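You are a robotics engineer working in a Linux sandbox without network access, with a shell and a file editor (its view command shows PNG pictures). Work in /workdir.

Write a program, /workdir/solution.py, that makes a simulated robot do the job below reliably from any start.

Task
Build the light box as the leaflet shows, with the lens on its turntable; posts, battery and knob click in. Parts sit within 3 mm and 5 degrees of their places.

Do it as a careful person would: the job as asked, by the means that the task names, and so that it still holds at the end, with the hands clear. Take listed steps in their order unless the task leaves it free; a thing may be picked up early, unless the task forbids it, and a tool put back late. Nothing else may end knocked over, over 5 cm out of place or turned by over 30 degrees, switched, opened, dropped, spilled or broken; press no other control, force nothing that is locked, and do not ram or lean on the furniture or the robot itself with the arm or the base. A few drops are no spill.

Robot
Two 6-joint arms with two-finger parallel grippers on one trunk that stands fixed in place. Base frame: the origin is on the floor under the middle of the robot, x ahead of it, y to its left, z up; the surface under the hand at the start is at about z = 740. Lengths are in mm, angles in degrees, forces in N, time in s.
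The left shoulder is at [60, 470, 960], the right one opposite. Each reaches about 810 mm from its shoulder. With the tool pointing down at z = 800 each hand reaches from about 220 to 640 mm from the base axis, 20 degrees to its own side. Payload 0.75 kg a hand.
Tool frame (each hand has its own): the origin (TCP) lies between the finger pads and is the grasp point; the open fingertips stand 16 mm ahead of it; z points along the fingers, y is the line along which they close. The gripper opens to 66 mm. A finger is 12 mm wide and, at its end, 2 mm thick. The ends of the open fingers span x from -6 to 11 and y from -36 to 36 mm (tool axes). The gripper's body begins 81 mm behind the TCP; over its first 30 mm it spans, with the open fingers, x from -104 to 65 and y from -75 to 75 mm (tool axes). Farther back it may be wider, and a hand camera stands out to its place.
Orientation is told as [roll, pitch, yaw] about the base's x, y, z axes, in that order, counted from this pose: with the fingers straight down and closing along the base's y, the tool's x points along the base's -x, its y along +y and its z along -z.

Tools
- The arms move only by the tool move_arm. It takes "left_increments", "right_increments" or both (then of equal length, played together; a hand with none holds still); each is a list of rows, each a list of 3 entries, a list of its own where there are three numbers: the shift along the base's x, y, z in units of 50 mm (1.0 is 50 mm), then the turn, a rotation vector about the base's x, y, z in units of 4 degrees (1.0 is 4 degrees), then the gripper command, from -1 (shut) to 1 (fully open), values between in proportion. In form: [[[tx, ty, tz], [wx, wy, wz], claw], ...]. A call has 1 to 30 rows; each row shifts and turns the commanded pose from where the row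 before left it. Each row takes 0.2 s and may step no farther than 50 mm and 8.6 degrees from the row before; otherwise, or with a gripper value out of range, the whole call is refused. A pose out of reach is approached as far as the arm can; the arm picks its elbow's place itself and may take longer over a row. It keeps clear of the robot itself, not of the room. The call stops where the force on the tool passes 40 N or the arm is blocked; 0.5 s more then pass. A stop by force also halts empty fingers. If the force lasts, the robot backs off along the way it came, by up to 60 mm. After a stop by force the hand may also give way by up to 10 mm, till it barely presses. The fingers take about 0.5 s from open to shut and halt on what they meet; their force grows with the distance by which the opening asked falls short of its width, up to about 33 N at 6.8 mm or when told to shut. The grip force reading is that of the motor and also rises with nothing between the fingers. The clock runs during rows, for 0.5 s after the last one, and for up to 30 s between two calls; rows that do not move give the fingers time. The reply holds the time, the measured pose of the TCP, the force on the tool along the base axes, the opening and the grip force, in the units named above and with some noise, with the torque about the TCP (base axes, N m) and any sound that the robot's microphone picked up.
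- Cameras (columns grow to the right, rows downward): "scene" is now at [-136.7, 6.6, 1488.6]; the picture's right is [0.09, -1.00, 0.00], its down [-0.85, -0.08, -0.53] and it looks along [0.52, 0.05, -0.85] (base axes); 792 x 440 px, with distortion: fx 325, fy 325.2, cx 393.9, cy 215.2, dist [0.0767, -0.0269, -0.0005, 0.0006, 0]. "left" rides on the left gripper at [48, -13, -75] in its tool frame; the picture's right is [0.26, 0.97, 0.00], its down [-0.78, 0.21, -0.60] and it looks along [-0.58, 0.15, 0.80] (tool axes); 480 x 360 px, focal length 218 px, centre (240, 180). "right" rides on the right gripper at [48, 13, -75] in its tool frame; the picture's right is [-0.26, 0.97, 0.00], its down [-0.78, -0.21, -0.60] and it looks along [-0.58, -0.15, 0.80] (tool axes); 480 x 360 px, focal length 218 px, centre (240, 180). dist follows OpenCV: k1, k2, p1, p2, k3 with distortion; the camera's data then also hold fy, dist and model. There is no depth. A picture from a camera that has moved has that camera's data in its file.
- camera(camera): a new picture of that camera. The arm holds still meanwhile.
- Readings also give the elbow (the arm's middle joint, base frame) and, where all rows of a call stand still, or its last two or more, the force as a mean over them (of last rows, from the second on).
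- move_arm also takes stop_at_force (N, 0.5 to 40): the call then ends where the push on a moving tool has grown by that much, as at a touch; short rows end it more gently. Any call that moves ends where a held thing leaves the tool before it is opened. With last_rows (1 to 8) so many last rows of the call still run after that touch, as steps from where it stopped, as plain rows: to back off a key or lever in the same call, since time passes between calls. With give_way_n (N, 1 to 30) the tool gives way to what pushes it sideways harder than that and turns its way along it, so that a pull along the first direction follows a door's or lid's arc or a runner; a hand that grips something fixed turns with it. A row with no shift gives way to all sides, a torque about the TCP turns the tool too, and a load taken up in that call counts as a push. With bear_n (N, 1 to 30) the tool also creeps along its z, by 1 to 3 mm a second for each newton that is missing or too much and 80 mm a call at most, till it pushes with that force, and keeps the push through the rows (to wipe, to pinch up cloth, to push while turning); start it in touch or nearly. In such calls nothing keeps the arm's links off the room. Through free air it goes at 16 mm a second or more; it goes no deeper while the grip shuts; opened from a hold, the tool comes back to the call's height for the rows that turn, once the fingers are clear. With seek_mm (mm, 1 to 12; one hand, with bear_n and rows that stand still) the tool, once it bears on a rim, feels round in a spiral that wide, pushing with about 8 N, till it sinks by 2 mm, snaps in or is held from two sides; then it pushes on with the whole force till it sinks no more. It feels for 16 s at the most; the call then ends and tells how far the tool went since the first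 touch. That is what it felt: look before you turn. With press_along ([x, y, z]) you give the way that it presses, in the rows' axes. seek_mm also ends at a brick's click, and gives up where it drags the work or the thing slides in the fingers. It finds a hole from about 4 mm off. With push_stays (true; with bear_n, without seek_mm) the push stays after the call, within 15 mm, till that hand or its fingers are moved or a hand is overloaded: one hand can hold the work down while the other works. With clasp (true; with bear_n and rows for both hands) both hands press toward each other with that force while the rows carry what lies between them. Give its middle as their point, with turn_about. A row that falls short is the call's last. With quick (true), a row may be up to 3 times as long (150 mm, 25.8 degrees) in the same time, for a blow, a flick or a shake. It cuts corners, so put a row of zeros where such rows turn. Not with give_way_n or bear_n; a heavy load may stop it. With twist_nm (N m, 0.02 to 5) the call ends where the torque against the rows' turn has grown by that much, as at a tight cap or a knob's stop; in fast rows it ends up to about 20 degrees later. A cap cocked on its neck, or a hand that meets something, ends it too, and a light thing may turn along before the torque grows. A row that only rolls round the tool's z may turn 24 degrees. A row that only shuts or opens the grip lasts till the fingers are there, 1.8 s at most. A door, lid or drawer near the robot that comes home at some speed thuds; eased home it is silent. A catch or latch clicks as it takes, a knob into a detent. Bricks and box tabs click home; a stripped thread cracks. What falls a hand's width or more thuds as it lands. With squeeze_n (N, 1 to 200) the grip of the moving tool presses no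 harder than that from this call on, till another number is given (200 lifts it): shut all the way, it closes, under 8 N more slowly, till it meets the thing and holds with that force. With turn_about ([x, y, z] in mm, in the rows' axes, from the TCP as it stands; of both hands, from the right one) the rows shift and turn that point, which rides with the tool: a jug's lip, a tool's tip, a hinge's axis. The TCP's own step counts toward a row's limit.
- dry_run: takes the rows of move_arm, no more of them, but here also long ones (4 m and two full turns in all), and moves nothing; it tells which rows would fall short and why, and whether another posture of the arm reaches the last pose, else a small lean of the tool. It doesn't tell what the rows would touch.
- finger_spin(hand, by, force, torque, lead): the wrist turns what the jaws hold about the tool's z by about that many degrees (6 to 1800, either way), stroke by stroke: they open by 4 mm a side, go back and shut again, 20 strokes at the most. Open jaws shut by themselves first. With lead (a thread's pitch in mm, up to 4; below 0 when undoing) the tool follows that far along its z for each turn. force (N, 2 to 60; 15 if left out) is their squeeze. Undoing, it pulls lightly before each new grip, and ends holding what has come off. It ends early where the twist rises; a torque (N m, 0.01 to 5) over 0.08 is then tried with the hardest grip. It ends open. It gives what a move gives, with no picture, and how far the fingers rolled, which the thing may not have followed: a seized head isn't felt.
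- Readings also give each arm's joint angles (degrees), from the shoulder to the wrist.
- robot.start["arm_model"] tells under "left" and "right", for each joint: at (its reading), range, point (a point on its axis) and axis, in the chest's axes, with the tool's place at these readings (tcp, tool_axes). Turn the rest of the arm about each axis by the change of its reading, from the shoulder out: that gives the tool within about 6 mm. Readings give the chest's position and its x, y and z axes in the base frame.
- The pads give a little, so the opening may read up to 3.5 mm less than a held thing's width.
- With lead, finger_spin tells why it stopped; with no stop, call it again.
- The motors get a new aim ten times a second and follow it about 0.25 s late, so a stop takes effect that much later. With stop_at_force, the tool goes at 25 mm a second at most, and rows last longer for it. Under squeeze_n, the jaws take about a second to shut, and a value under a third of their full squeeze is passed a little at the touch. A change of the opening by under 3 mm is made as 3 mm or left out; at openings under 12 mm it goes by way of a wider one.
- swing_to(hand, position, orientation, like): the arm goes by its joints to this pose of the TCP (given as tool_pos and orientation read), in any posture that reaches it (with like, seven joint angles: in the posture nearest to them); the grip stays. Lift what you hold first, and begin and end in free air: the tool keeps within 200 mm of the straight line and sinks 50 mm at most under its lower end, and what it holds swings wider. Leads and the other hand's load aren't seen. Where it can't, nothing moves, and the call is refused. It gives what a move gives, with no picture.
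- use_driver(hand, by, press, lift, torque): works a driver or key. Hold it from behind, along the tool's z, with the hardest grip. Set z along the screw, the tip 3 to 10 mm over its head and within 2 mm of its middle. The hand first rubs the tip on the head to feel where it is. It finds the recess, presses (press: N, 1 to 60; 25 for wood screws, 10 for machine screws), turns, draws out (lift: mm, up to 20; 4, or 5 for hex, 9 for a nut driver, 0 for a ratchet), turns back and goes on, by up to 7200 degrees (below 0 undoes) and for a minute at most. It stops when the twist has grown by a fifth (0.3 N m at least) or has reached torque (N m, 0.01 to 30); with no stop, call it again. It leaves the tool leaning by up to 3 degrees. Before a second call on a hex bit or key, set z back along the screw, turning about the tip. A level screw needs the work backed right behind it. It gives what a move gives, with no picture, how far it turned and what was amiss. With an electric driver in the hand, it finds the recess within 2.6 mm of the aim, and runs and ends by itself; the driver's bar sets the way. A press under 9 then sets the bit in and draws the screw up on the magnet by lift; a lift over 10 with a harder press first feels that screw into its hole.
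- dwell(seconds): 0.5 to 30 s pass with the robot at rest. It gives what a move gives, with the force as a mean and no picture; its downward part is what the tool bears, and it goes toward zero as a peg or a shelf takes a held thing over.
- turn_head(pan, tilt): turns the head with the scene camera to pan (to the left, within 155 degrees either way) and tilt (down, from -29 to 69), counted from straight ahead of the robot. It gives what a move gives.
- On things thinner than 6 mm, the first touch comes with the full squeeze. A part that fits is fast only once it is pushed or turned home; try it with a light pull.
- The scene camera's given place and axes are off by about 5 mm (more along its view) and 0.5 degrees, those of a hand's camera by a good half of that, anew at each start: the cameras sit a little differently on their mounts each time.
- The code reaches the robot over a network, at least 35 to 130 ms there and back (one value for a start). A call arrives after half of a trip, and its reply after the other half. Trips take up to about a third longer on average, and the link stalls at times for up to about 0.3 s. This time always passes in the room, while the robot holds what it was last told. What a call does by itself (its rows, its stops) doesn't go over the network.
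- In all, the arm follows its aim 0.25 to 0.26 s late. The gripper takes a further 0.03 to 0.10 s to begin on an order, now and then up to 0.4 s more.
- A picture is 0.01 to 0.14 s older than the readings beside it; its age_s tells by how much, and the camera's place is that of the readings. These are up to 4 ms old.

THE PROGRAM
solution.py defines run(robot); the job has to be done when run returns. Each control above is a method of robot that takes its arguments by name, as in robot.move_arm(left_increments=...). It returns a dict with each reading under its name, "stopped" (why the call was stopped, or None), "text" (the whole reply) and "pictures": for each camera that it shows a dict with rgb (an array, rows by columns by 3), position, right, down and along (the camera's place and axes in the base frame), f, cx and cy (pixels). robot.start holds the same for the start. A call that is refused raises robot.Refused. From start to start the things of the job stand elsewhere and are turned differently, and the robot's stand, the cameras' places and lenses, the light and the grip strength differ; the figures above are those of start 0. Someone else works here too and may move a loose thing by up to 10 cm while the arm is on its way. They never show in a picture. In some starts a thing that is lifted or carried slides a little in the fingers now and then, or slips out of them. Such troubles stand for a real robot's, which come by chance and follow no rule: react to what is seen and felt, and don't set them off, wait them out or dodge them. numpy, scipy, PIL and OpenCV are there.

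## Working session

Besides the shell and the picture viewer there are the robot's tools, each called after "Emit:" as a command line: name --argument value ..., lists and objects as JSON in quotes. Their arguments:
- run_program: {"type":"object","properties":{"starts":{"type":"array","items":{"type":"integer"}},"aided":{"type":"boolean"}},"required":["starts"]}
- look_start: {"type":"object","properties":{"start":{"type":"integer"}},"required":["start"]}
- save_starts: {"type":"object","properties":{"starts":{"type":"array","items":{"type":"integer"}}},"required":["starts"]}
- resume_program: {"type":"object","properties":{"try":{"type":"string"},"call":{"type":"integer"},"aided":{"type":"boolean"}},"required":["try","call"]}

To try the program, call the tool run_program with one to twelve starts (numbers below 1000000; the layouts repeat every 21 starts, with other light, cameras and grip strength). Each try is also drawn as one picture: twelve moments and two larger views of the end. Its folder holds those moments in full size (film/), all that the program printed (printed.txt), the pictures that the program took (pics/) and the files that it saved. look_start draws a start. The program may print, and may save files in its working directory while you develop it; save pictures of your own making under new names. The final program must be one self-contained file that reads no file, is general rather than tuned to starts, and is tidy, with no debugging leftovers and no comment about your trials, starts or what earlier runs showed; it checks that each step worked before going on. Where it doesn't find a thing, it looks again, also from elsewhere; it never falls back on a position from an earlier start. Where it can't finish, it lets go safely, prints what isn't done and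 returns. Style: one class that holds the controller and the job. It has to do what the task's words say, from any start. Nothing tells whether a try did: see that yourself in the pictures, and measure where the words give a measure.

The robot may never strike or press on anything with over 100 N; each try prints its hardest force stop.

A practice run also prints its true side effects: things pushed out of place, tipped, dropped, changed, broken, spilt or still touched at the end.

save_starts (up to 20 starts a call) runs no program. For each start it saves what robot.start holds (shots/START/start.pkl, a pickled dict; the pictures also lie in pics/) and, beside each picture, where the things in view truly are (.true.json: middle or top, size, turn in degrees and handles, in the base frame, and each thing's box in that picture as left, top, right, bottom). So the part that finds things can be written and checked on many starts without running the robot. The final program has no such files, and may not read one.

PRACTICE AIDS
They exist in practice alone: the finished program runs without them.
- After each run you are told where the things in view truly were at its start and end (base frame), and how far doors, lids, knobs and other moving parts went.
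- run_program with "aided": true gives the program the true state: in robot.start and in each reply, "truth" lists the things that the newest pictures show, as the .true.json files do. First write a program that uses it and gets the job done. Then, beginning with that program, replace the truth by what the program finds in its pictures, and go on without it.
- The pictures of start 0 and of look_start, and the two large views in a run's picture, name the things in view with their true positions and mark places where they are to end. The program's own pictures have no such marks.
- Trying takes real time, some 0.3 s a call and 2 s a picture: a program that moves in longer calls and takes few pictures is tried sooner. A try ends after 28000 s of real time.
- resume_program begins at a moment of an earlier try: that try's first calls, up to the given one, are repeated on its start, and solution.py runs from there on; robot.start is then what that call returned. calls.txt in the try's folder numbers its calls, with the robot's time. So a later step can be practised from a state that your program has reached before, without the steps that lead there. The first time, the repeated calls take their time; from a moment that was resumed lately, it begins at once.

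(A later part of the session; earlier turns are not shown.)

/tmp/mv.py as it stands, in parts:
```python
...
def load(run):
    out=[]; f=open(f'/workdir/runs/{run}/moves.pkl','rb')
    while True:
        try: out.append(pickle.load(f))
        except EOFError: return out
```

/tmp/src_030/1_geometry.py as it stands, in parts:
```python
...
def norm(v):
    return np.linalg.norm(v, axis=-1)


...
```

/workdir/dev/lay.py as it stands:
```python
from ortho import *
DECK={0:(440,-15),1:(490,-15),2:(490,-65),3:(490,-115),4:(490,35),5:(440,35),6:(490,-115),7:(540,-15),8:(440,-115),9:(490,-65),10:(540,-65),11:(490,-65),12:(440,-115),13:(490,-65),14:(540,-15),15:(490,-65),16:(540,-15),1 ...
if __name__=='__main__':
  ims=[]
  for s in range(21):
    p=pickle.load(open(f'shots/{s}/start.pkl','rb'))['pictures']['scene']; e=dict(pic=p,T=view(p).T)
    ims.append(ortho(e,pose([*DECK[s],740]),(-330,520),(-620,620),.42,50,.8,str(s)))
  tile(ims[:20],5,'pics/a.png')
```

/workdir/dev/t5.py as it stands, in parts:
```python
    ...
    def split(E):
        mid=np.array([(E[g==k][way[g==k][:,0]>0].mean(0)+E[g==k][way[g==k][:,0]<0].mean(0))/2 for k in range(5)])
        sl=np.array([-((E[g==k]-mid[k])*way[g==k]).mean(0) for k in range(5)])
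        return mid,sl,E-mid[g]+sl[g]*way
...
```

View /tmp/s218.png

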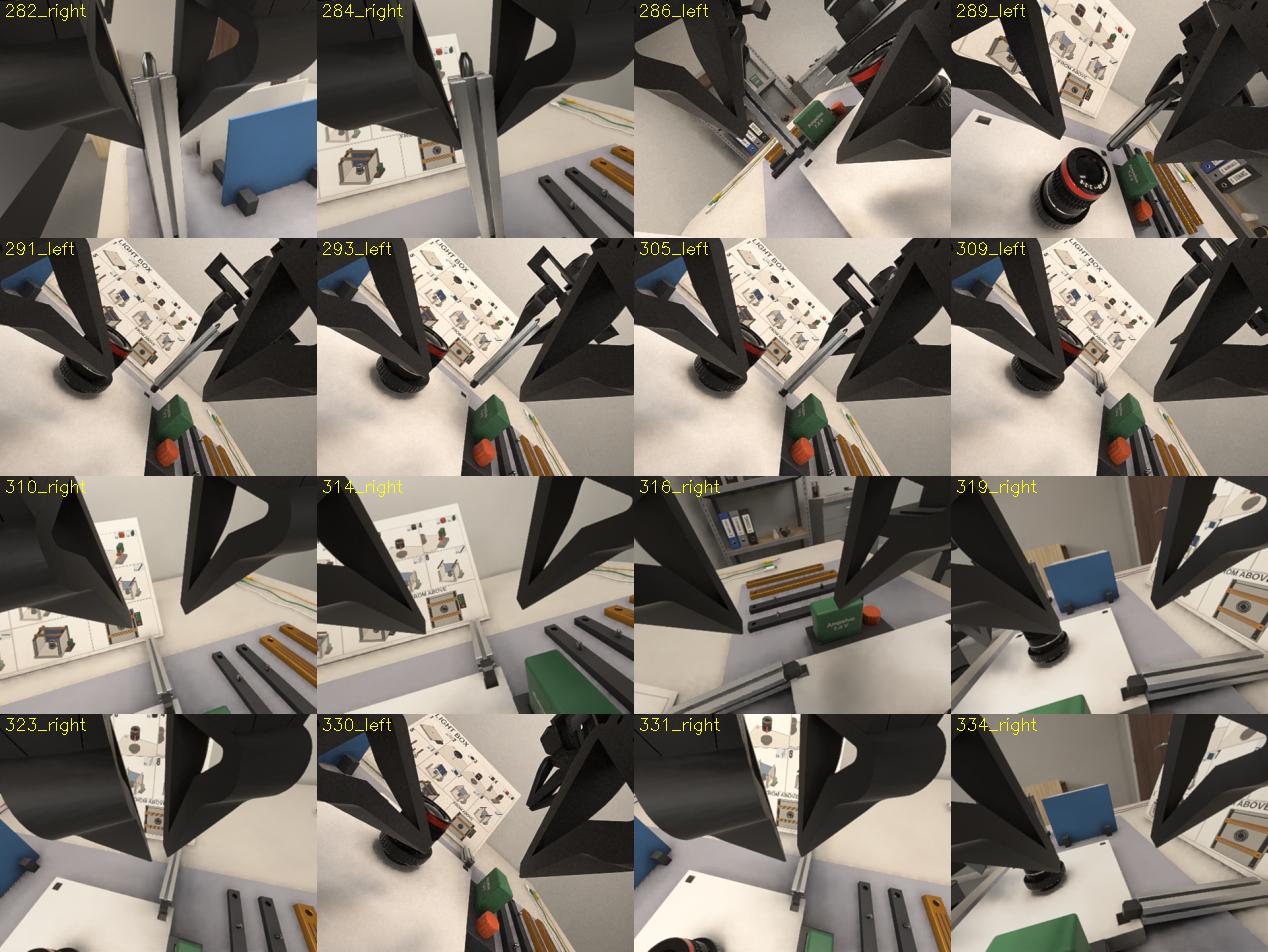

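```bash
cd /workdir; cat > dev/lenscrop.py <<'E'
# lenscrop.py dir out first last [step]: crops round the red ring
import sys,glob,os,json,numpy as np,cv2
d,out,a,b=sys.argv[1:5]; want=int(sys.argv[5]) if len(sys.argv)>5 else 24; tiles=[]
for f in sorted(glob.glob(d+'/pics/*t.png'),key=lambda f:int(os.path.basename(f).split('_')[0])):
    n=int(os.path.basename(f).split('_')[0])
    if not int(a)<=n<=int(b): continue
    im=cv2.imread(f); hsv=cv2.cvtColor(im,cv2.COLOR_BGR2HSV).astype(int)
    m=(((hsv[...,0]<5)|(hsv[...,0]>174))&(hsv[...,1]>150)&(hsv[...,2]>70)).astype(np.uint8)
    k,lab,st,c=cv2.connectedComponentsWithStats(cv2.dilate(m,np.ones((3,3))))
    j=json.load(open(f[:-4]+'.json')); best=None
    for i in range(1,k):
        x,y,w,h,A=st[i]; size=max(w,h)
        if A>60 and 22<size<130 and A/(size*size)<0.55 and (best is None or size>best[0]): best=(size,x+w/2,y+h/2)
    if best:
        size,u,v=best; s=200/(2.6*size)
        down=np.array([-j['right'][2],-j['down'][2]]); L=np.linalg.norm(down); down/=L
        u,v=np.array([u,v])+down*L*size*0.4
        R=np.array([[down[1],-down[0]],[down[0],down[1]]])*s
        crop=cv2.warpAffine(im,np.c_[R,100-R@[u,v]],(200,200),flags=cv2.INTER_CUBIC); crop=(255*(crop/255.)**0.6).astype(np.uint8)
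        cv2.putText(crop,'%s az%d'%(os.path.basename(f)[:5],np.degrees(np.arctan2(j['along'][1],j['along'][0]))),(3,14),0,0.5,(255,0,0),1); tiles.append(crop)
print(len(tiles)); tiles=[tiles[i] for i in np.unique(np.linspace(0,len(tiles)-1,want).round().astype(int))]
while len(tiles)%6: tiles.append(tiles[0]*0)
cv2.imwrite(out,np.vstack([np.hstack(tiles[i:i+6]) for i in range(0,len(tiles),6)]))
E
python3 dev/lenscrop.py runs/031_start217 /tmp/l217.png 215 940 30; sed -n 140,257p src/4_belief.py
```

```text
64

    def uncertainty(self, part):
        """How far a part's feet may lie from where they are thought to be over the deck; height counts half."""
        spreads = []
        for foot in frame(put(self.world(part), part.kind.feet)):
            A = (self.influence(part, foot) - self.influence(self.deck, foot))[:3] * [[1], [1], [0.5]]
            spreads.append(np.linalg.eigvalsh(A @ self.cov @ A.T)[-1])
        return np.sqrt(max(spreads))

    def correct(self, change):
        for node in self.nodes:
            if node.arm:
                node.arm.offset = node.arm.offset + change[node.at]
            else:
                node.T = node.T @ twist(change[node.at])

    def take_readings(self, reply):
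        for arm in self.arms:
            axes = Rotation.from_euler("xyz", reply[arm.name + "_orientation"], degrees=True).as_matrix()
            arm.read = joints_for(arm.side, frame(reply[arm.name + "_tool_pos"], axes) @ pointing(0, 0))
            arm.gap = reply[arm.name + "_finger_gap"]

    # ------------------------------------------------------------ seeing

    def take_picture(self, arm=None):
        """A view through a hand's camera, or through the head's."""
        camera = arm.camera if arm else self.head
        picture = self.robot.camera(camera=camera.name)["pictures"][camera.name]
        axes = np.array([picture["right"], picture["down"], picture["along"]]).T
        T = frame(picture["position"], Rotation.from_matrix(axes).as_matrix())
        view = Record(camera=camera, arm=arm, image=cv2.GaussianBlur(picture["rgb"].astype(np.float32), (0, 0), 0.6),
                      focal=np.array([picture["f"], picture.get("fy", picture["f"])]), dist=picture.get("dist"),
                      centre=np.array([picture["cx"], picture["cy"]]) - 0.5)
        view.free = np.pad(np.ones(np.subtract(view.image.shape[:2], 12), np.float32), 6)
        if arm:
            arm.read = joints_for(arm.side, T @ inv(camera_mount(arm.side)))
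        else:
            self.neck.T = T
        return view

    def look(self, arm=None, *bodies):
        """Takes a picture and fits the deck and some bodies to it. The view tells each body's share of edges met."""
        view = self.take_picture(arm)
        if arm:
            self.mask_fingers(view)
        self.doubt(self.deck, [0.15, 0.15, 0.001, 0.001, 0.001, 0.03])
        view.deck_met = self.fit(view, self.deck, 0.55)
        view.met = [self.fit(view, body) for body in bodies]
        return view

    def mask_fingers(self, view):
        fingers = np.ones_like(view.free)
        for way in (-1, 1):
            corners = (np.vstack([FINGER, FINGER_ROOT]) + [0, view.arm.gap / 2, 0]) * [1, way, 1]
            blank_out(fingers, project(view, put(inv(view.camera.T), corners)))
        view.free *= cv2.erode(fingers, np.ones((7, 7)))

    def blockers(self, but=None):
        """Balls of the arms that may stand in a line of sight."""
        sets = [self.balls(arm, self.posture(arm), arm.gap) for arm in self.arms if arm is not but]
        return np.vstack([np.c_[centres, radii] for centres, radii in sets])

    def edges_in_view(self, view, body, T):
        edges = body.edges[facing(inv(T)[:3, 3], body.edges)[0]]
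        points = put(T, edges[:, :3])
        edges = edges[(points[:, 2] > 15) & (sample(view.free, project(view, points)) > 0.99)]
        if body.solids is not None:
            eye = self.world(view.camera)
            room = self.room(body, more=[(eye @ T, body.solids)] * (len(body.solids) > 1))
            edges = edges[~hidden(eye[:3, 3], put(eye @ T, edges[:, :3]), room, self.blockers(view.arm))]
        return edges

    def match(self, view, body, T, cov):
        """The step, within cov, that lays a body at T on its edges in a view, and how many of them it meets."""
        edges = self.edges_in_view(view, body, T)
        view.layers = np.dstack([view.image, likeness(view, body.tint) if body.tint in HUES else 0 * view.free])
        if len(edges) >= 12:
            step = search_edges(view, T, edges, body.tint, cov, self.random)
            edges = self.edges_in_view(view, body, T @ twist(step))
        if len(edges) >= 12:
            step, after, met = fit_edges(view, T, edges, body.tint, cov, step)
            if step @ np.linalg.solve(cov, step) < 45:
                return Record(step=step, cov=after, met=met, count=met * len(edges))
        return Record(met=0.0, count=0)

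    def mishap(self, body):
        """The covariance of a shift that a body may have suffered unnoticed."""
        if self.held(body):
            short = min(2, 40 / body.solids[0, 3:6].max())
            carry = adjoint(inv(body.T) @ frame(PAD)) * [7.5, 0.8, 7.5, 2 * short, max(7.5, 13 * short), 2 * short]
        else:
            carry = adjoint(frame(axes=body.T[:3, :3].T)) * (KNOCK + body.lean * LEAN)
        return carry @ carry.T

    def expect(self, view, body):
        """Where a body is thought to be before a camera, how the filter's state moves it there, and the covariance."""
        there = self.world(body)
        A = self.influence(body, there) - self.influence(view.camera, there)
        return inv(self.world(view.camera)) @ there, A, A @ self.cov @ A.T + 1e-6 * np.eye(6)

    def fit(self, view, body, least=0.45):
        """Corrects the state by a body's edges in a view, if enough of them are met. Gives their share, or 0."""
        T, A, cov = self.expect(view, body)
        match, bold, mishap = self.match(view, body, T, cov), None, self.mishap(body)
        if match.met < (0.66 if self.held(body) else 0.88) and not body.fast:
            bold = self.match(view, body, T, cov + mishap)
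            needed = max(match.met + 0.1, 0.85 if body is self.deck else 0.6)
            if bold.met > needed and bold.count > max(match.count + 4, 25):
                self.cov[body.at, body.at] += mishap
                match, cov = bold, cov + mishap
        if match.met < least:
            return 0.0
        gain = np.linalg.solve(cov, A @ self.cov).T
        for _ in range(3):
            self.correct(gain @ untwist(inv(self.world(body)) @ self.world(view.camera) @ T @ twist(match.step)))
        self.cov -= gain @ (cov - match.cov) @ gain.T
        self.cov = (self.cov + self.cov.T) / 2
        if match is bold and self.held(body):
```

View /tmp/l217.png

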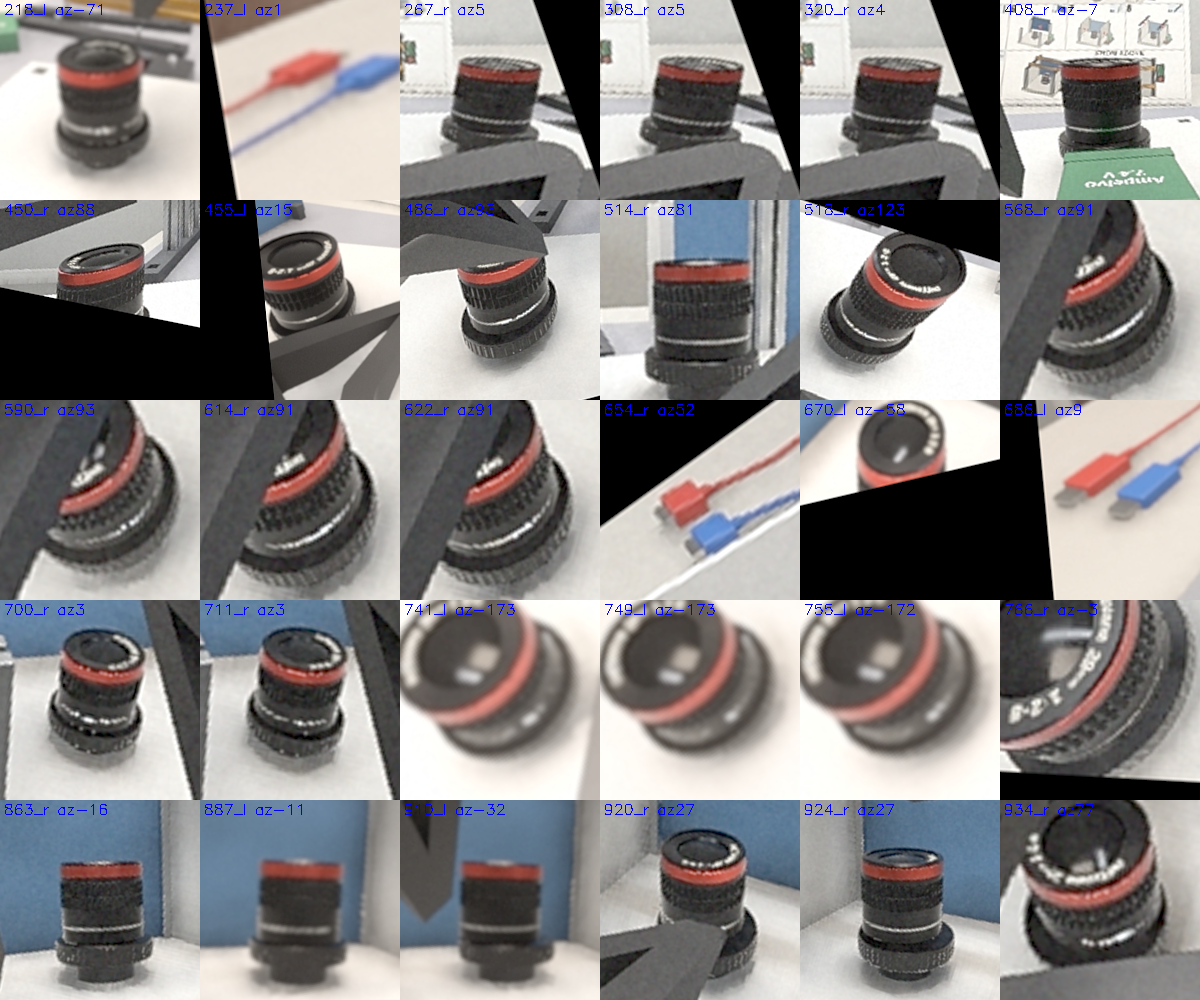

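```bash
cd /workdir/runs/031_start217/pics; python3 ../../../sheet.py /tmp/s217.png 0.62 4 -r 863_right.png 868_left.png 876_left.png 879_left.png 887_left.png 890_left.png 899_left.png 902_left.png 910_left.png 912_left.png 914_left.png 916_right.png 918_left.png 920_right.png 922_right.png 924_right.png; sed -n 800,875p ../calls.txt | awk '{printf "%s@%s:%s ",$1,$2,substr($4,1,1)}'; cd ../../031_start219/pics;  python3 ../../../sheet.py /tmp/s219.png 0.5 5 -r 930_left.png 934_right.png 942_right.png 947_left.png 956_left.png 961_left.png 970_left.png 974_left.png 982_left.png 984_left.png 986_left.png 989_left.png 991_left.png 993_left.png 995_right.png; cd /workdir; grep -n "def plan_stroke" -A28 src/5_planning.py; grep -n "^DECK_EDGES" -B16 -A12 src/2_kit.py
```

```text
800@1325.4:m 801@1327.2:m 802@1332.8:m 803@1334.4:m 804@1334.5:c 805@1339.6:m 806@1340.8:m 807@1347.8:m 808@1349.8:m 809@1349.8:c 810@1351.1:m 811@1352.5:m 812@1354.1:m 813@1355.0:m 814@1356.8:m 815@1358.7:m 816@1359.8:m 817@1359.9:c 818@1361.6:m 819@1363.5:m 820@1363.6:c 821@1364.8:m 822@1366.2:m 823@1368.1:m 824@1369.0:m 825@1371.1:m 826@1373.1:m 827@1374.3:m 828@1374.3:c 829@1375.7:m 830@1377.3:m 831@1377.3:c 832@1378.5:m 833@1379.9:m 834@1381.8:m 835@1382.7:m 836@1384.5:m 837@1386.3:m 838@1387.5:m 839@1387.6:c 840@1388.9:m 841@1390.5:m 842@1390.6:c 843@1391.8:m 844@1393.2:m 845@1395.0:m 846@1395.8:m 847@1397.6:m 848@1400.7:m 849@1402.1:m 850@1402.2:c 851@1408.2:m 852@1408.3:c 853@1415.5:m 854@1415.6:c 855@1420.6:m 856@1420.7:c 857@1426.3:m 858@1426.3:c 859@1431.0:m 860@1431.1:c 861@1434.2:m 862@1434.2:c 863@1436.4:m 864@1436.5:c 865@1442.7:m 866@1442.7:c 867@1445.1:m 868@1445.3:c 869@1452.6:m 870@1459.2:m 871@1459.3:c 872@1462.2:m 873@1462.3:c 874@1466.1:m 875@1471.7:m 347:    def plan_stroke(self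, tools, costs, width, way, room, arms=None):
348-        """The arm and the one of some tool frames with which to start along a way."""
349-        plans = []
350-        for arm in arms or self.arms:
351-            totals = costs + self.reach_cost(arm, tools, 20) + self.reach_cost(arm, frame(way) @ tools, 20)
352-            totals += norm(self.solve(arm, tools)[..., 3::2]) / 150
353-            best, cost = cheapest(totals, lambda k: self.crowding(arm, tools[k], np.full(len(k), width), 20, room))
354-            plans += [] if best is None else [Record(cost=cost, arm=arm, tool=tools[best])]
355-        return best_of(plans)
356-
357-    def plan_touch(self, point, gap, way, wish):
358-        """How to bring the fingertips to a point and on along a way, the fingers pointing about as wished."""
359-        choices = grid(np.arange(-90, 91, 15), np.arange(0, 46, 7.5), [-90, -45, 0, 45, 90])
360-        tools = frame(point) @ pointing(*choices.T) @ frame(-TIP)
361-        plan = self.plan_stroke(tools, 10 * norm(tools[:, :3, 2] - wish)**2, gap, way, self.room())
362-        if plan is None:
363-            raise RuntimeError("no hand can push there")
364-        return plan
365-
366-    def viewpoint(self, arm, points, others=None, unlike=(), nearest=130, slope=45, margin=20):
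367-        """A posture from which an arm's camera sees points well, if possible from another side than before."""
368-        middle = points.mean(0)
369-        ray = camera_mount(arm.side)[:3, :3] @ unit([0, -0.2, 1])
370-        aimed = frame(axes=Rotation.align_vectors([Z], [ray])[0].as_matrix())
371-        choices = grid(np.array([1, 1.3, 1.7, 2.3, 3.1]) * nearest, np.arange(-150, 151, 15), [15, 30, 45, 60, 72],
372-                       [-90, -60, -30, 0, 30, 60, 90, 180])
373-        looks = pointing(*choices[:, 1:].T)
374-        tools = frame(middle) @ looks @ shift(z=-choices[:, 0]) @ aimed @ frame(-arm.camera.T[:3, 3])
375-        q = self.solve(arm, tools)
5-DECK_HEIGHT, TABLE_TOP, BOARD_TOP = 770.0, -30.0, -22.0
6-WORK_AREA = grid(np.arange(-210, 270, 3), np.arange(-500, 460, 3))
7-SEARCH_PLACES = [(160, 220), (160, 80), (160, -120), (20, 150), (120, 360), (-20, 300), (60, -300), (-150, 80),
8-                 (-120, -320), (-165, -180), (-165, -40)]
9-HANDY_DECK = 448.0  # here both arms reach all round the deck with bent elbows
10-NEAREST_DECK = 400.0  # here it leaves room to get at what lies behind it
11-LONGEST_DRAW = 70.0  # any farther, and the near posts would stand beyond the board's edge
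12-LEFT_MOVED = 44.0  # how far from its first place the deck may stay
13-STICK_HEIGHT, STICK_LIFT = 22.5, 34.0  # of a pushing post's foot over the board, and between strokes
14-SPAN, POST_HEIGHT, RAIL_HEIGHT, TURNTABLE_TOP = 95.0, 140.0, 12.0, 24.0
15-SHAFT, POCKET = (-11.0, -134.0, 0.0), (37.0, -134.0, -14.0)
16-CORNERS = [(SPAN, -SPAN), (SPAN, SPAN), (-SPAN, -SPAN), (-SPAN, SPAN)]
17-BOARD_SOLIDS = np.array([block(-160, 200, -400, 400, -60, BOARD_TOP), block(-121, -89, 144, 366, -40, -4),
18-                         block(-3, 13, 181, 339, -40, 7), block(107, 123, 181, 339, -40, 7)])
19-DECK_SOLIDS = np.array([block(-110, 110, -110, 110, -40, 0), block(-29, 74, -155, -100, -40, 0),
20-                        drum(3.5, -5, 11), drum(3, -5, 10, *SHAFT[:2])])
21:DECK_EDGES = np.vstack(
22-    [rim(-110, 110, -110, 110, 0, mark=BRIGHTER, step=6)]
23-    + [rim(x - 6.3, x + 6.3, y - 6.3, y + 6.3, 0, mark=BRIGHTER, hole=True) for x, y in CORNERS]
24-    + [line((-29, -155, 0), (74, -155, 0), Z, -Y), line((-29, -155, 0), (-29, -112, 0), Z, -X),
25-       line((74, -155, 0), (74, -112, 0), Z, X)])
26-LEAFLET = shift(222, 0, TABLE_TOP) @ spin(Y, 27), np.array([block(0, 60, -200, 300, 0, 330)])
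27-SURROUNDINGS = np.array([block(-500, 1500, -1200, 1200, 500, 740), block(-500, 195, -700, 700, 500, 810)]
28-                        + [drum(r, 700, top, 60, y) for r, top in ((130, 830), (60, 980)) for y in (-470, 470)])
29-
30-
31-def pinches(points, closing, width, cost):
32-    """Grips at points of a part, closing along one of its axes and coming from all round that axis."""
33-    along = X if closing is Z else -Z
```

View /tmp/s217.png

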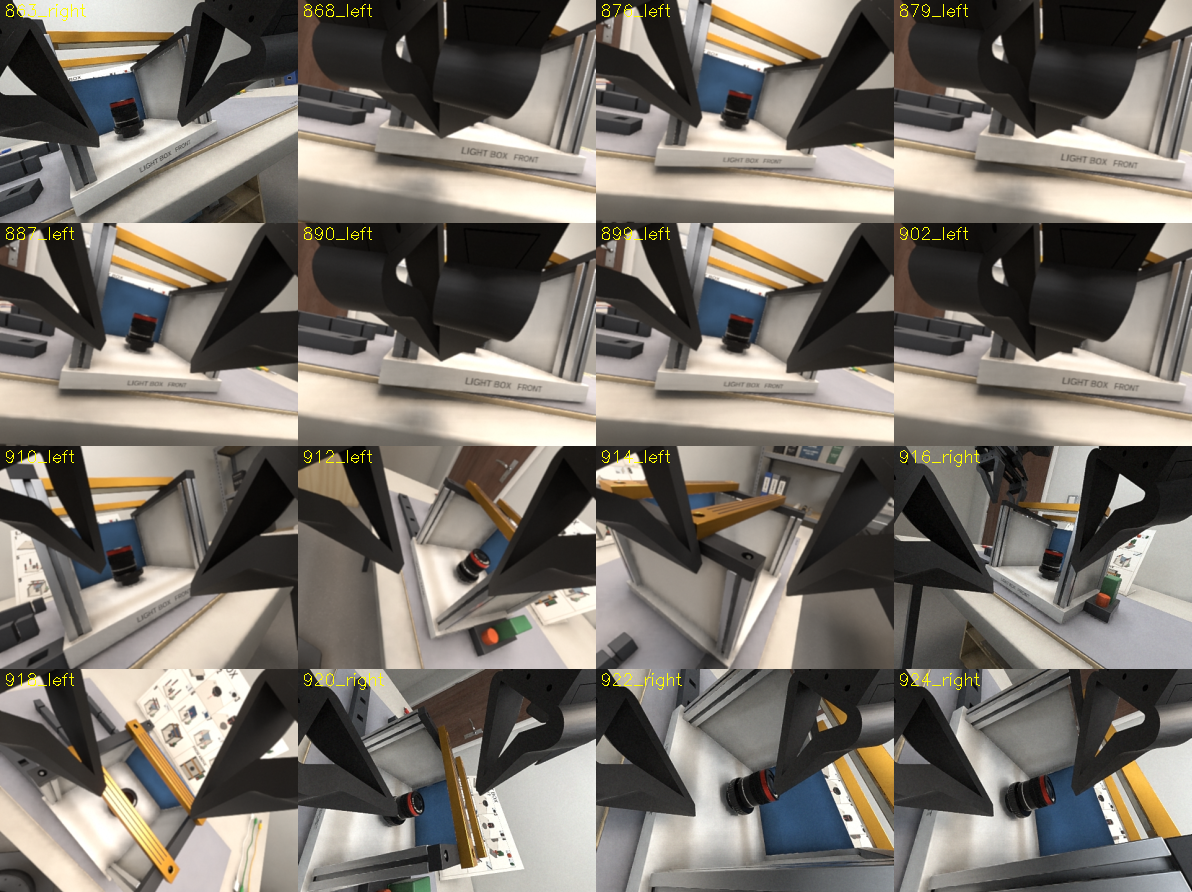

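View /tmp/s219.png

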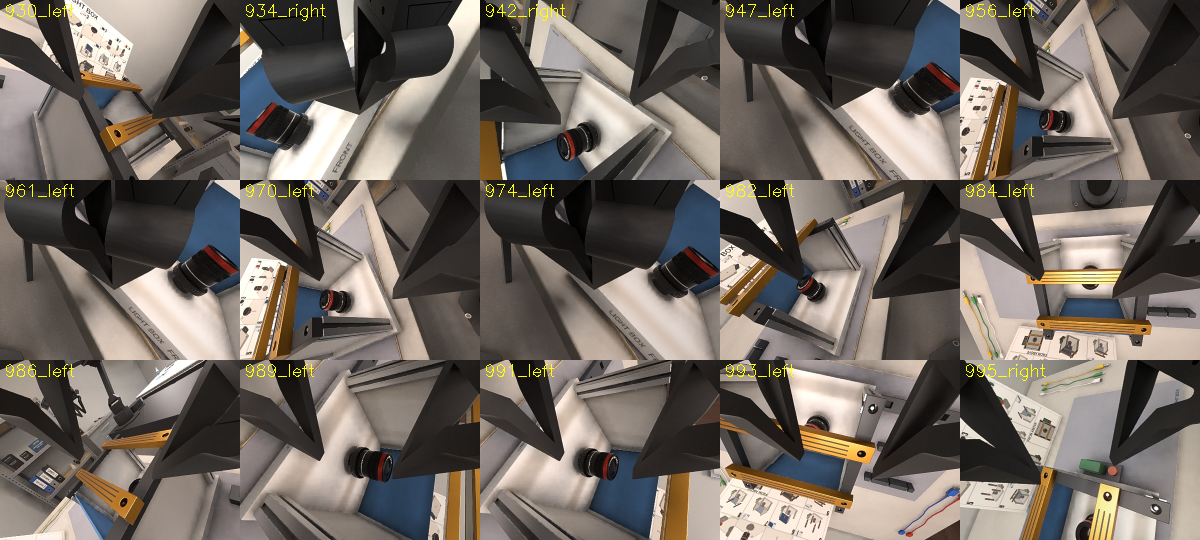

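```bash
cd /workdir; python3 - <<'E'
import json,glob,os,numpy as np
for s,ns in ((217,(863,868,876,879,887,890,899,902,910)),(219,(934,942,947,956,961,970,974,982))):
    for n in ns:
        f=glob.glob(f'runs/031_start{s}/pics/{n}_*.json')[0]; j=json.load(open(f))
        print(s,os.path.basename(f),j['position'],'az %.1f'%np.degrees(np.arctan2(j['along'][1],j['along'][0])))
E
sed -n 1,60p dev/dv.py | cut -c1-200; ls runs | grep -E '^02[789]' | tr '\n' ' '; grep -n 'shove\|deck' runs/029_start163/out.txt | cut -c1-200 | tail -30
```

```text
217 863_right.json [236.4, 27.3, 841.0] az -16.8
217 868_left.json [268.0, 39.3, 796.0] az -3.1
217 876_left.json [236.7, 34.7, 840.8] az -11.7
217 879_left.json [268.4, 43.6, 799.6] az -3.1
217 887_left.json [237.8, 35.1, 840.6] az -11.5
217 890_left.json [270.2, 45.3, 800.7] az -3.7
217 899_left.json [239.2, 36.0, 840.2] az -11.3
217 902_left.json [269.9, 46.3, 801.0] az -3.4
217 910_left.json [292.4, 119.0, 843.4] az -32.5
219 934_right.json [245.4, -156.0, 841.5] az -14.9
219 942_right.json [260.0, -7.7, 930.1] az -52.6
219 947_left.json [237.4, -41.6, 854.2] az 23.8
219 956_left.json [206.5, 24.3, 974.7] az -47.0
219 961_left.json [235.2, -39.7, 858.5] az 23.4
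219 970_left.json [203.5, 24.2, 975.8] az -46.7
219 974_left.json [236.5, -36.5, 859.1] az 23.1
219 982_left.json [216.6, 39.5, 981.2] az -41.9
# offline: source + dev logger in this namespace
import sys,glob,pickle,json,time,numpy as np
sys.path.insert(0,'/workdir/dev')
exec(compile(''.join(open(f).read() for f in sorted(glob.glob('/workdir/src/*.py')))+open('/workdir/dev/devlog.py').read(),'all','exec'))
from lay import DECK
def picture(run,n):
    ns=sorted(int(f.split('/')[-1][:-4]) for f in glob.glob(f'/workdir/runs/{run}/st/[0-9]*.pkl')); fs=sorted(glob.glob(f'/workdir/runs/{run}/pics/*.png'),key=lambda f:int(f.split('/')[-1].split('_')[
    fs=fs[3:] if len(fs)>len(ns) and '000_' in fs[0] else fs; f=fs[ns.index(n)]; d=json.load(open(f[:-4]+'.json')); d['rgb']=cv2.imread(f)[...,::-1]; return f.split('_')[-1][:-4],d
def replay(run,n):
    """belief just after picture n was taken, and the view"""
    c,d=picture(run,n); st=pickle.load(open('/workdir/shots/0/start.pkl','rb'))
    b=Dev(Record(start=st,camera=lambda camera:dict(pictures={c:d}),n=n,truth=None))
    load_state(b,open(f'/workdir/runs/{run}/st/{n:03d}.pkl','rb').read())
    return b,b.take_picture({a.name:a for a in b.arms}.get(c))
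def state(run,name):
    st=pickle.load(open('/workdir/shots/0/start.pkl','rb'))
    b=Dev(Record(start=st,n=0,truth=None)); load_state(b,open(glob.glob(f'/workdir/runs/{run}/st/{name}*.pkl')[-1],'rb').read()); return b
027_start148 027_start149 027_start151 027_start153 027_start154 027_start156 027_start160 027_start161 027_start163 027_start165 027_start166 027_start177 028_start163 029_start163 3: 783  1379   TRUTH: backdrop 572,-4,838 diffuser 469,80,838 diffuser 488,-108,838 turntable 478,-15,782 lens 479,-14,817 rail 488,-109,922 bar 529,-8,929 rail 469,81,922 bar 430,-17,929 post 583,-99
11: 785  1387   TRUTH: backdrop 572,-4,838 diffuser 469,80,838 diffuser 488,-108,838 turntable 478,-15,782 lens 479,-14,817 rail 488,-109,922 bar 529,-8,929 rail 469,81,922 bar 430,-17,929 post 583,-9
12: 785  1387   fit right deck n17 met0.79 chi1 [-0.8 -0.5 -0.1 -0.0 0.1 0.0] sd[0.25 0.74 0.74 0.14 0.13 0.13] 
22: 785  1387  > return_deck
25: 788  1396   TRUTH: backdrop 572,-4,838 diffuser 469,80,838 diffuser 488,-108,838 turntable 478,-15,782 lens 479,-14,817 rail 488,-109,922 bar 529,-8,929 rail 469,81,922 bar 430,-17,929 post 583,-9
28: 791  1400   shove [23.9 2.5 0.1] gone [6.3 12.2 -2.8] F [-20 -5 3] deck [-61.4 1.5 -0.0 0.0 -0.0 5.9]
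32: 796  1409   TRUTH: backdrop 572,-4,838 diffuser 469,80,838 diffuser 488,-108,838 turntable 479,-15,782 lens 479,-14,817 rail 489,-109,922 bar 529,-8,929 rail 470,81,922 bar 430,-17,929 post 583,-9
33: 796  1409   fit right deck n107 met0.96 chi0 [0.3 -0.1 0.3 0.0 -0.0 0.2] sd[0.97 0.15 0.47 0.11 0.12 0.12] 
36: 799  1415   TRUTH: backdrop 572,-4,838 diffuser 469,80,838 diffuser 488,-108,838 turntable 479,-15,782 lens 479,-14,817 rail 489,-109,922 bar 529,-8,929 rail 470,81,922 bar 430,-17,929 post 583,-9
39: 802  1419   shove [23.9 2.6 0.1] gone [23.2 1.0 0.4] F [-11 -4 3] deck [-61.2 1.3 -0.0 0.0 -0.0 6.1]
43: 807  1426   TRUTH: backdrop 585,4,838 diffuser 477,81,838 diffuser 508,-106,838 turntable 492,-13,782 lens 493,-12,817 rail 508,-106,922 bar 542,-3,929 rail 477,82,922 bar 445,-19,929 post 602,-90
44: 807  1426   fit right deck n105 met0.88 chi1 [2.3 4.6 0.6 0.0 -0.0 -0.5] sd[0.69 0.11 0.37 0.10 0.13 0.13] 
47: 810  1430   TRUTH: backdrop 585,4,838 diffuser 477,81,838 diffuser 508,-106,838 turntable 492,-13,782 lens 493,-12,817 rail 508,-106,922 bar 542,-3,929 rail 477,82,922 bar 445,-19,929 post 602,-90
48: 810  1430   fit right deck n49 met0.76 chi5 [-0.2 1.1 0.8 0.0 -0.1 0.2] sd[0.75 0.19 0.42 0.12 0.12 0.09] 
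51: 813  1435   shove [23.6 4.1 0.1] gone [24.9 1.7 0.3] F [-14 -7 3] deck [-48.7 3.6 -0.0 0.0 -0.0 10.0]
55: 818  1442   TRUTH: backdrop 595,12,838 diffuser 482,82,838 diffuser 525,-102,838 turntable 503,-11,782 lens 504,-9,817 rail 525,-103,922 bar 552,3,929 rail 483,83,922 bar 456,-19,929 post 618,-81,
56: 818  1442   fit right deck n100 met0.79 chi1 [-1.1 5.0 0.2 -0.0 0.0 -1.4] sd[0.73 0.13 0.37 0.10 0.12 0.13] 
58: 820  1448   TRUTH: backdrop 595,12,838 diffuser 482,82,838 diffuser 525,-102,838 turntable 503,-11,782 lens 504,-9,817 rail 525,-103,922 bar 552,3,929 rail 483,83,922 bar 456,-19,929 post 618,-81,
59: 820  1448   fit right deck n57 met0.90 chi0 [0.7 -0.2 0.3 0.0 -0.0 -0.1] sd[0.44 0.26 0.77 0.14 0.15 0.14] 
62: 823  1456   TRUTH: backdrop 595,12,838 diffuser 482,82,838 diffuser 525,-102,838 turntable 503,-11,782 lens 504,-9,817 rail 525,-103,922 bar 552,3,929 rail 483,83,922 bar 456,-19,929 post 618,-81,
63: 823  1456   fit right deck n21 met0.82 chi0 [0.3 -0.1 0.1 -0.0 -0.0 -0.1] sd[0.23 1.21 0.74 0.16 0.13 0.12] 
71: 825  1461   TRUTH: backdrop 595,12,838 diffuser 482,82,838 diffuser 525,-102,838 turntable 503,-11,782 lens 504,-9,817 rail 525,-103,922 bar 552,3,929 rail 483,83,922 bar 456,-19,929 post 618,-81,
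72: 825  1461   fit left deck n40 met0.88 chi0 [0.1 0.3 -0.1 0.0 -0.0 -0.0] sd[0.17 0.34 0.70 0.13 0.13 0.12] 
```

```bash
cd /workdir; cat dev/devlog.py | cut -c1-220; grep -n "def paced" -B14 -A14 src/1_geometry.py
```

```text
# ======== DEV ========
import sys, pickle, io, time, os, base64, zlib, traceback
KINDS = dict(TURNTABLE=TURNTABLE, LENS=LENS, KNOB=KNOB, BATTERY=BATTERY, POST=POST, BACKDROP=BACKDROP, DIFFUSER=DIFFUSER, RAIL=RAIL, BAR=BAR)
SHARED = dict(KINDS, DE=DECK_EDGES, DS=DECK_SOLIDS, BS=BOARD_SOLIDS)
for _k, _v in KINDS.items(): SHARED[_k + 'e'] = _v.edges; SHARED[_k + 's'] = _v.solids
for _i, (_s, _p) in enumerate(STEPS): SHARED['place%d' % _i] = _p
def dump_state(b):
    ids = {id(v): k for k, v in SHARED.items()}
    f = io.BytesIO(); p = pickle.Pickler(f); p.persistent_id = lambda o: ids.get(id(o))
    p.dump({k: v for k, v in vars(b).items() if k != 'robot'}); return zlib.compress(f.getvalue(), 1)
def load_state(b, data):
    u = pickle.Unpickler(io.BytesIO(zlib.decompress(data))); u.persistent_load = SHARED.get; vars(b).update(u.load())
def fm(v, n=1): return '[' + ' '.join('%.*f' % (n, x) for x in np.ravel(v)) + ']'
TRUE_NAMES = {'turntable': 'turntable', 'lens': 'red ringed lens', 'knob': 'dimmer knob', 'battery': 'lamp battery', 'post': 'grooved post', 'backdrop': 'backdrop panel', 'diffuser': 'diffuser panel', 'rail': 'top rail',
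class Spy:
    def __init__(s, r, n=0): s.r, s.n, s.start, s.t, s.truth, s.Refused = r, n, r.start, 0, None, r.Refused
    def __getattr__(s, name):
        def call(**k):
            out = getattr(s.r, name)(**k); s.n += 1; s.t = out.get('t', s.t); s.last = out
            if name == 'camera': s.truth = out.get('truth')
            else: s.reply = out
            if out.get('stopped') or out.get('heard'): log('!!', str(out.get('stopped') or '')[:110], out.get('heard') or '')
            if time.time() - T0 > 60 * MINUTES or s.n > 1300: log('GUARD'); raise SystemExit
            return out
        return call
T0 = time.time(); MINUTES = 150; OUT = None; SPY = None; DEPTH = [0]
def log(*a):
    if OUT: print('%4d %5.0f' % (SPY.n, SPY.t), ' ' * DEPTH[0], *a, file=OUT, flush=True)
    else: print(*a)
def overlay(view):
    im = cv2.resize((255 * (np.clip(view.image, 0, 255) / 255)**0.7).astype(np.uint8)[..., ::-1], None, fx=2, fy=2, interpolation=cv2.INTER_CUBIC)
    im = np.ascontiguousarray(im)
    edge = cv2.morphologyEx(cv2.resize(view.free, None, fx=2, fy=2, interpolation=cv2.INTER_NEAREST), cv2.MORPH_GRADIENT, np.ones((2, 2))) > 0
    im[edge] = (255, 120, 0)
    for pix, col in getattr(view, 'dots', []):
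        for p in pix: cv2.circle(im, tuple(np.round((p + .5) * 2 - .5).astype(int).tolist()), 1, col, -1)
    return im[::-1, ::-1] if view.arm else im
class Dev(LightBoxBuilder):
    def take_picture(s, arm=None):
        view = super().take_picture(arm); view.n = s.robot.n; view.dots = []
        if OUT: open('st/%03d.pkl' % view.n, 'wb').write(dump_state(s))
        return view
    def match(s, view, body, T, cov):
        m = super().match(view, body, T, cov); m.T, m.prior = T, cov; MATCHES.append(m); return m
    def fit(s, view, body, *a):
        MATCHES.clear(); met = super().fit(view, body, *a); m = next((m for m in MATCHES if m.met == met), MATCHES[0])
        if m.met:
            e = s.edges_in_view(view, body, m.T @ twist(m.step)); chi = m.step @ np.linalg.solve(m.prior, m.step)
            view.dots.append((project(view, put(m.T @ twist(m.step), e[:, :3])), (0, 255, 0) if met else (0, 0, 255)))
            if OUT: cv2.imwrite('ov/%03d.jpg' % view.n, overlay(view))
            t = ''
            if s.robot.truth and body.name in TRUE_NAMES:
                c = put(s.world(body), [body.kind.middle])[0]; T = [x for x in s.robot.truth if x['name'] == TRUE_NAMES[body.name]]
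                D = [x for x in s.robot.truth if x['name'] == 'light box deck']
                if D: s.bias = put(inv(s.deck.T), [[0, 0, 0]])[0] * 0; s.true_deck = frame(D[0]['centre']) @ spin(Z, D[0]["yaw"] + 90) @ shift(0, 22.5, 6)
                if T and hasattr(s, 'true_deck'):
                    c = put(s.true_deck @ inv(s.deck.T), [c])[0] - [0, 0, 6.75 * (body.kind is TURNTABLE)]
                    x = min(T, key=lambda x: norm(x['centre'] - c)); t = 'err' + fm(c - x['centre']) + ' t%s' % x.get('tilt')
            log('fit', view.camera.name, body.name, 'n%d met%.2f%s%s chi%.0f' % (len(e), m.met, '' if met else ' REJECT', ' BOLD(%.2f)' % MATCHES[0].met if m is not MATCHES[0] else '', chi), fm(m.step), 'sd' + fm(np.sqrt
        elif body is not s.deck: log('fit', view.camera.name, body.name, 'UNSEEN')
        return met
    def send(s, arm, orders):
        before = arm.order, arm.read; out = super().send(arm, orders)
        if OUT: pickle.dump((s.robot.n, s.robot.t, arm.side, before, np.array(orders), arm.read, s.robot.reply[arm.name + '_contact_force'], arm.load and arm.load.name, sys._getframe(1).f_code.co_name, sys._getframe(2).f
        return out
    def steer(s, arm, T, heading, points, trust=0.):
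        out = super().steer(arm, T, heading, points, trust)
        log("steer", arm.name, "err", fm(put(s.world(arm.tool), points) - put(T, points)), 'F', fm(s.robot.reply[arm.name + '_contact_force'], 0), s.where(arm)); return out
    def shove(s, arm, way, force):
        T = s.world(arm.tool); out = super().shove(arm, way, force)
        log('shove', fm(way), 'gone', fm((s.world(arm.tool) - T)[:3, 3]), 'F', fm(s.robot.reply[arm.name + '_contact_force'], 0), 'deck', fm(untwist(inv(s.board.T) @ s.deck.T))); return out
    def push(s, arm, part, plan):
        def pose(): f = s.footing(part)[0]; return fm([f[0, 3], f[1, 3], (np.arctan2(f[1, 0], f[0, 0]) / RAD + 90) % 180 - 90], 0)
        a, b = (put(part.T @ T, [[0, 0, 0]])[0, :2] for T in (plan.start, plan.end)); log('> push', arm.name, part.name, 'at', pose(), 'stick', fm(a, 0), fm(b, 0))
        super().push(arm, part, plan); log('  expected', pose())
    def detect(s, view, sort, spots):
        T, m = super().detect(view, sort, spots)
        log('detect', sort.name, '%.2f' % m, '' if T is None else fm(put(T, [sort.middle])) + ' yaw%.0f' % (np.arctan2(T[1, 0], T[0, 0]) / RAD)); return T, m
    def detect_post(s, view, spots):
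        T, m = super().detect_post(view, spots)
        log('detect post %.2f' % m, '' if T is None else fm(put(T, [POST.middle])) + ' axis' + fm(T[:3, 2], 2)); return T, m
    def slide(s, arm, T, trust=1.0, leeway=1.5):
        e = super().slide(arm, T, trust, leeway); r = s.robot.reply
        log('slide', arm.name, fm(T[:3, 3]), 'short', fm(e), 'F', fm(r[arm.name + '_contact_force'], 0), 'gap', arm.gap, s.where(arm)); return e
    def where(s, arm):
        if not arm.load: return ''
        return 'feet' + fm(put(inv(s.deck.T) @ s.world(arm.load), arm.load.kind.feet))
    def way_to(s, arm, goal, margins):
        p = super().way_to(arm, goal, margins); log('way', arm.name, 'PARK' if goal is PARKED else fm(goal, 0), None if p is None else len(p)); return p
    def set_gap(s, arm, gap):
        n = s.robot.n; super().set_gap(arm, gap)
        if s.robot.n > n: log('gap', arm.name, gap, '->', arm.gap)
    def bear_down(s, arm, T, force):
        out = super().bear_down(arm, T, force); r = s.robot.reply
        log('bear', force, s.where(arm), 'F', fm(r[arm.name + '_contact_force'], 0), 'gap', arm.gap)
        return out
    def uncertainty(s, part):
        u = super().uncertainty(part)
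        if getattr(s, 'told', None) != u: log('uncertainty %.2f' % u)
        s.told = u; return u
    def turn_battery(s, view, part):
        T = part.T; super().turn_battery(view, part); log('battery turn', fm(untwist(inv(T) @ part.T)[3:], 0), 'top yaw %.0f' % (np.arctan2(part.T[1, 2], part.T[0, 2]) / RAD), [x['yaw'] for x in s.robot.truth or [] if 'b
    def measure(s, part):
        super().measure(part); place = min((p for k, p in STEPS if k is part.kind), key=lambda p: norm((p - part.T)[:3, 3]))
        log('MEASURED', part.name, fm(s.miss(part, place)[0]), 'sure', part.sure, 'clicked', s.clicked)
    def persist(s, action, *a, **k):
        ok = super().persist(action, *a, **k)
        if not ok: log('## GAVE UP', getattr(action, '__name__', ''))
        if not ok and action == s.step and any(a[0] is x for x in (KNOB, BATTERY, LENS, BACKDROP, DIFFUSER, BAR)) and GO_ON:
            s.persist(s.empty_hands, tries=2); s.skipped = getattr(s, 'skipped', []) + [a[1]]; return not any(arm.load for arm in s.arms)
        return ok
    def survey(s):
        if RESUME: return
        super().survey()
        for a in s.arms: log('calib', a.name, fm(a.offset), fm(untwist(a.flange.T)), fm(untwist(inv(camera_mount(a.side)) @ a.camera.T), 2))
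        log('deck', fm(untwist(s.deck.T)))
    def step(s, sort, place):
        if any(p is place for p in getattr(s, 'skipped', [])): return
        k = [p is place for _, p in STEPS].index(True)
        if k >= STOP_AT: raise SystemExit
        if k not in ONLY.get(tuple(s.robot.start['left_tool_pos']), [k]): return
        log('=====', k, sort.name, 'deck', fm(untwist(s.deck.T)))
        if OUT: open('st/step%02d_%03d.pkl' % (k, s.robot.n), 'wb').write(dump_state(s))
        return super().step(sort, place)
def traced(name):
    f = getattr(Dev, name)
    def g(s, *a, **k):
        d = []
        for x in a:
            if isinstance(x, Record):
                d.append(getattr(x, 'name', ''))
                if hasattr(x, 'cost'): d.append('cost%.1f' % x.cost)
                if hasattr(x, 'grip'): d.append('pad' + fm(put(x.grip, [PAD]), 0) + ' way' + fm(x.grip[:3, 2], 2))
            elif name == 'insert' and x is a[-1] and x: d.append('drop%s' % x)
        log('>', name, *d); DEPTH[0] += 1
        try: return f(s, *a, **k)
        except (RuntimeError, InterruptedError) as e:
            if not hasattr(e, 'told'): e.told = 1; log('## TROUBLE', e)
            raise
        finally: DEPTH[0] -= 1
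    setattr(Dev, name, g)
for _n in 'change_grip calibrate take_stock search examine pick hand_over set_down rake put_back draw_deck return_deck press_top insert review abandon recover empty_hands'.split():
    if hasattr(Dev, _n): traced(_n)
MATCHES = []; GO_ON = True; RESUME = None; STOP_AT = 99; ONLY = {}
def run(robot):
    global OUT, SPY, T0; T0 = time.time()
    os.makedirs('st', exist_ok=True); os.makedirs('ov', exist_ok=True)
    OUT = open('out.txt', 'w'); globals()['print'] = lambda *a, file=None, **k: __import__('builtins').print(*a, file=file or OUT, flush=True); SPY = Spy(robot); b = Dev(SPY)
    if RESUME: SPY.n = RESUME[0]; load_state(b, base64.b64decode(RESUME[1]))
    try: b.build()
    except SystemExit: pass
    except Exception: log('EXC', traceback.format_exc())
    log('END'); open('st/end_%03d.pkl' % SPY.n, 'wb').write(dump_state(b))
158-
159-def order_for(side, T):
160-    """The middles of the joints' bands when the tool is told to be at T."""
161-    q = joints_for(side, T)
162-    return q + sag(q + sag(q + sag(q)))
163-
164-
165-def strides(side, q):
166-    """The steps between postures, as shares of the most that one row may take."""
167-    tools = links(side, q)[-1]
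168-    steps = untwist(inv(tools[:-1]) @ tools[1:])
169-    return np.maximum(norm(steps[:, :3]) / 50, norm(steps[:, 3:]) / 8.6)
170-
171-
172:def paced(side, path):
173-    """One posture for each row along a path of postures, slow near its corners."""
174-    rows = []
175-    for a, b in zip(path, path[1:]):
176-        q = np.linspace(a, b, 41)
177-        steps = strides(side, q)
178-        gone = np.cumsum(steps)
179-        speed = np.minimum(0.2 + 0.8 * np.minimum(gone, gone[-1] - gone), 0.72)
180-        times = np.maximum(steps / speed, np.abs(b - a).max() / 360)
181-        times = np.r_[0, np.cumsum(times + 1e-6)]
182-        shares = np.interp(np.linspace(0, times[-1], 1 + int(np.ceil(times[-1])))[1:], times, np.linspace(0, 1, 41))
183-        rows.append(a + shares[:, None] * (b - a))
184-    return np.vstack(rows)
185-
186-
```

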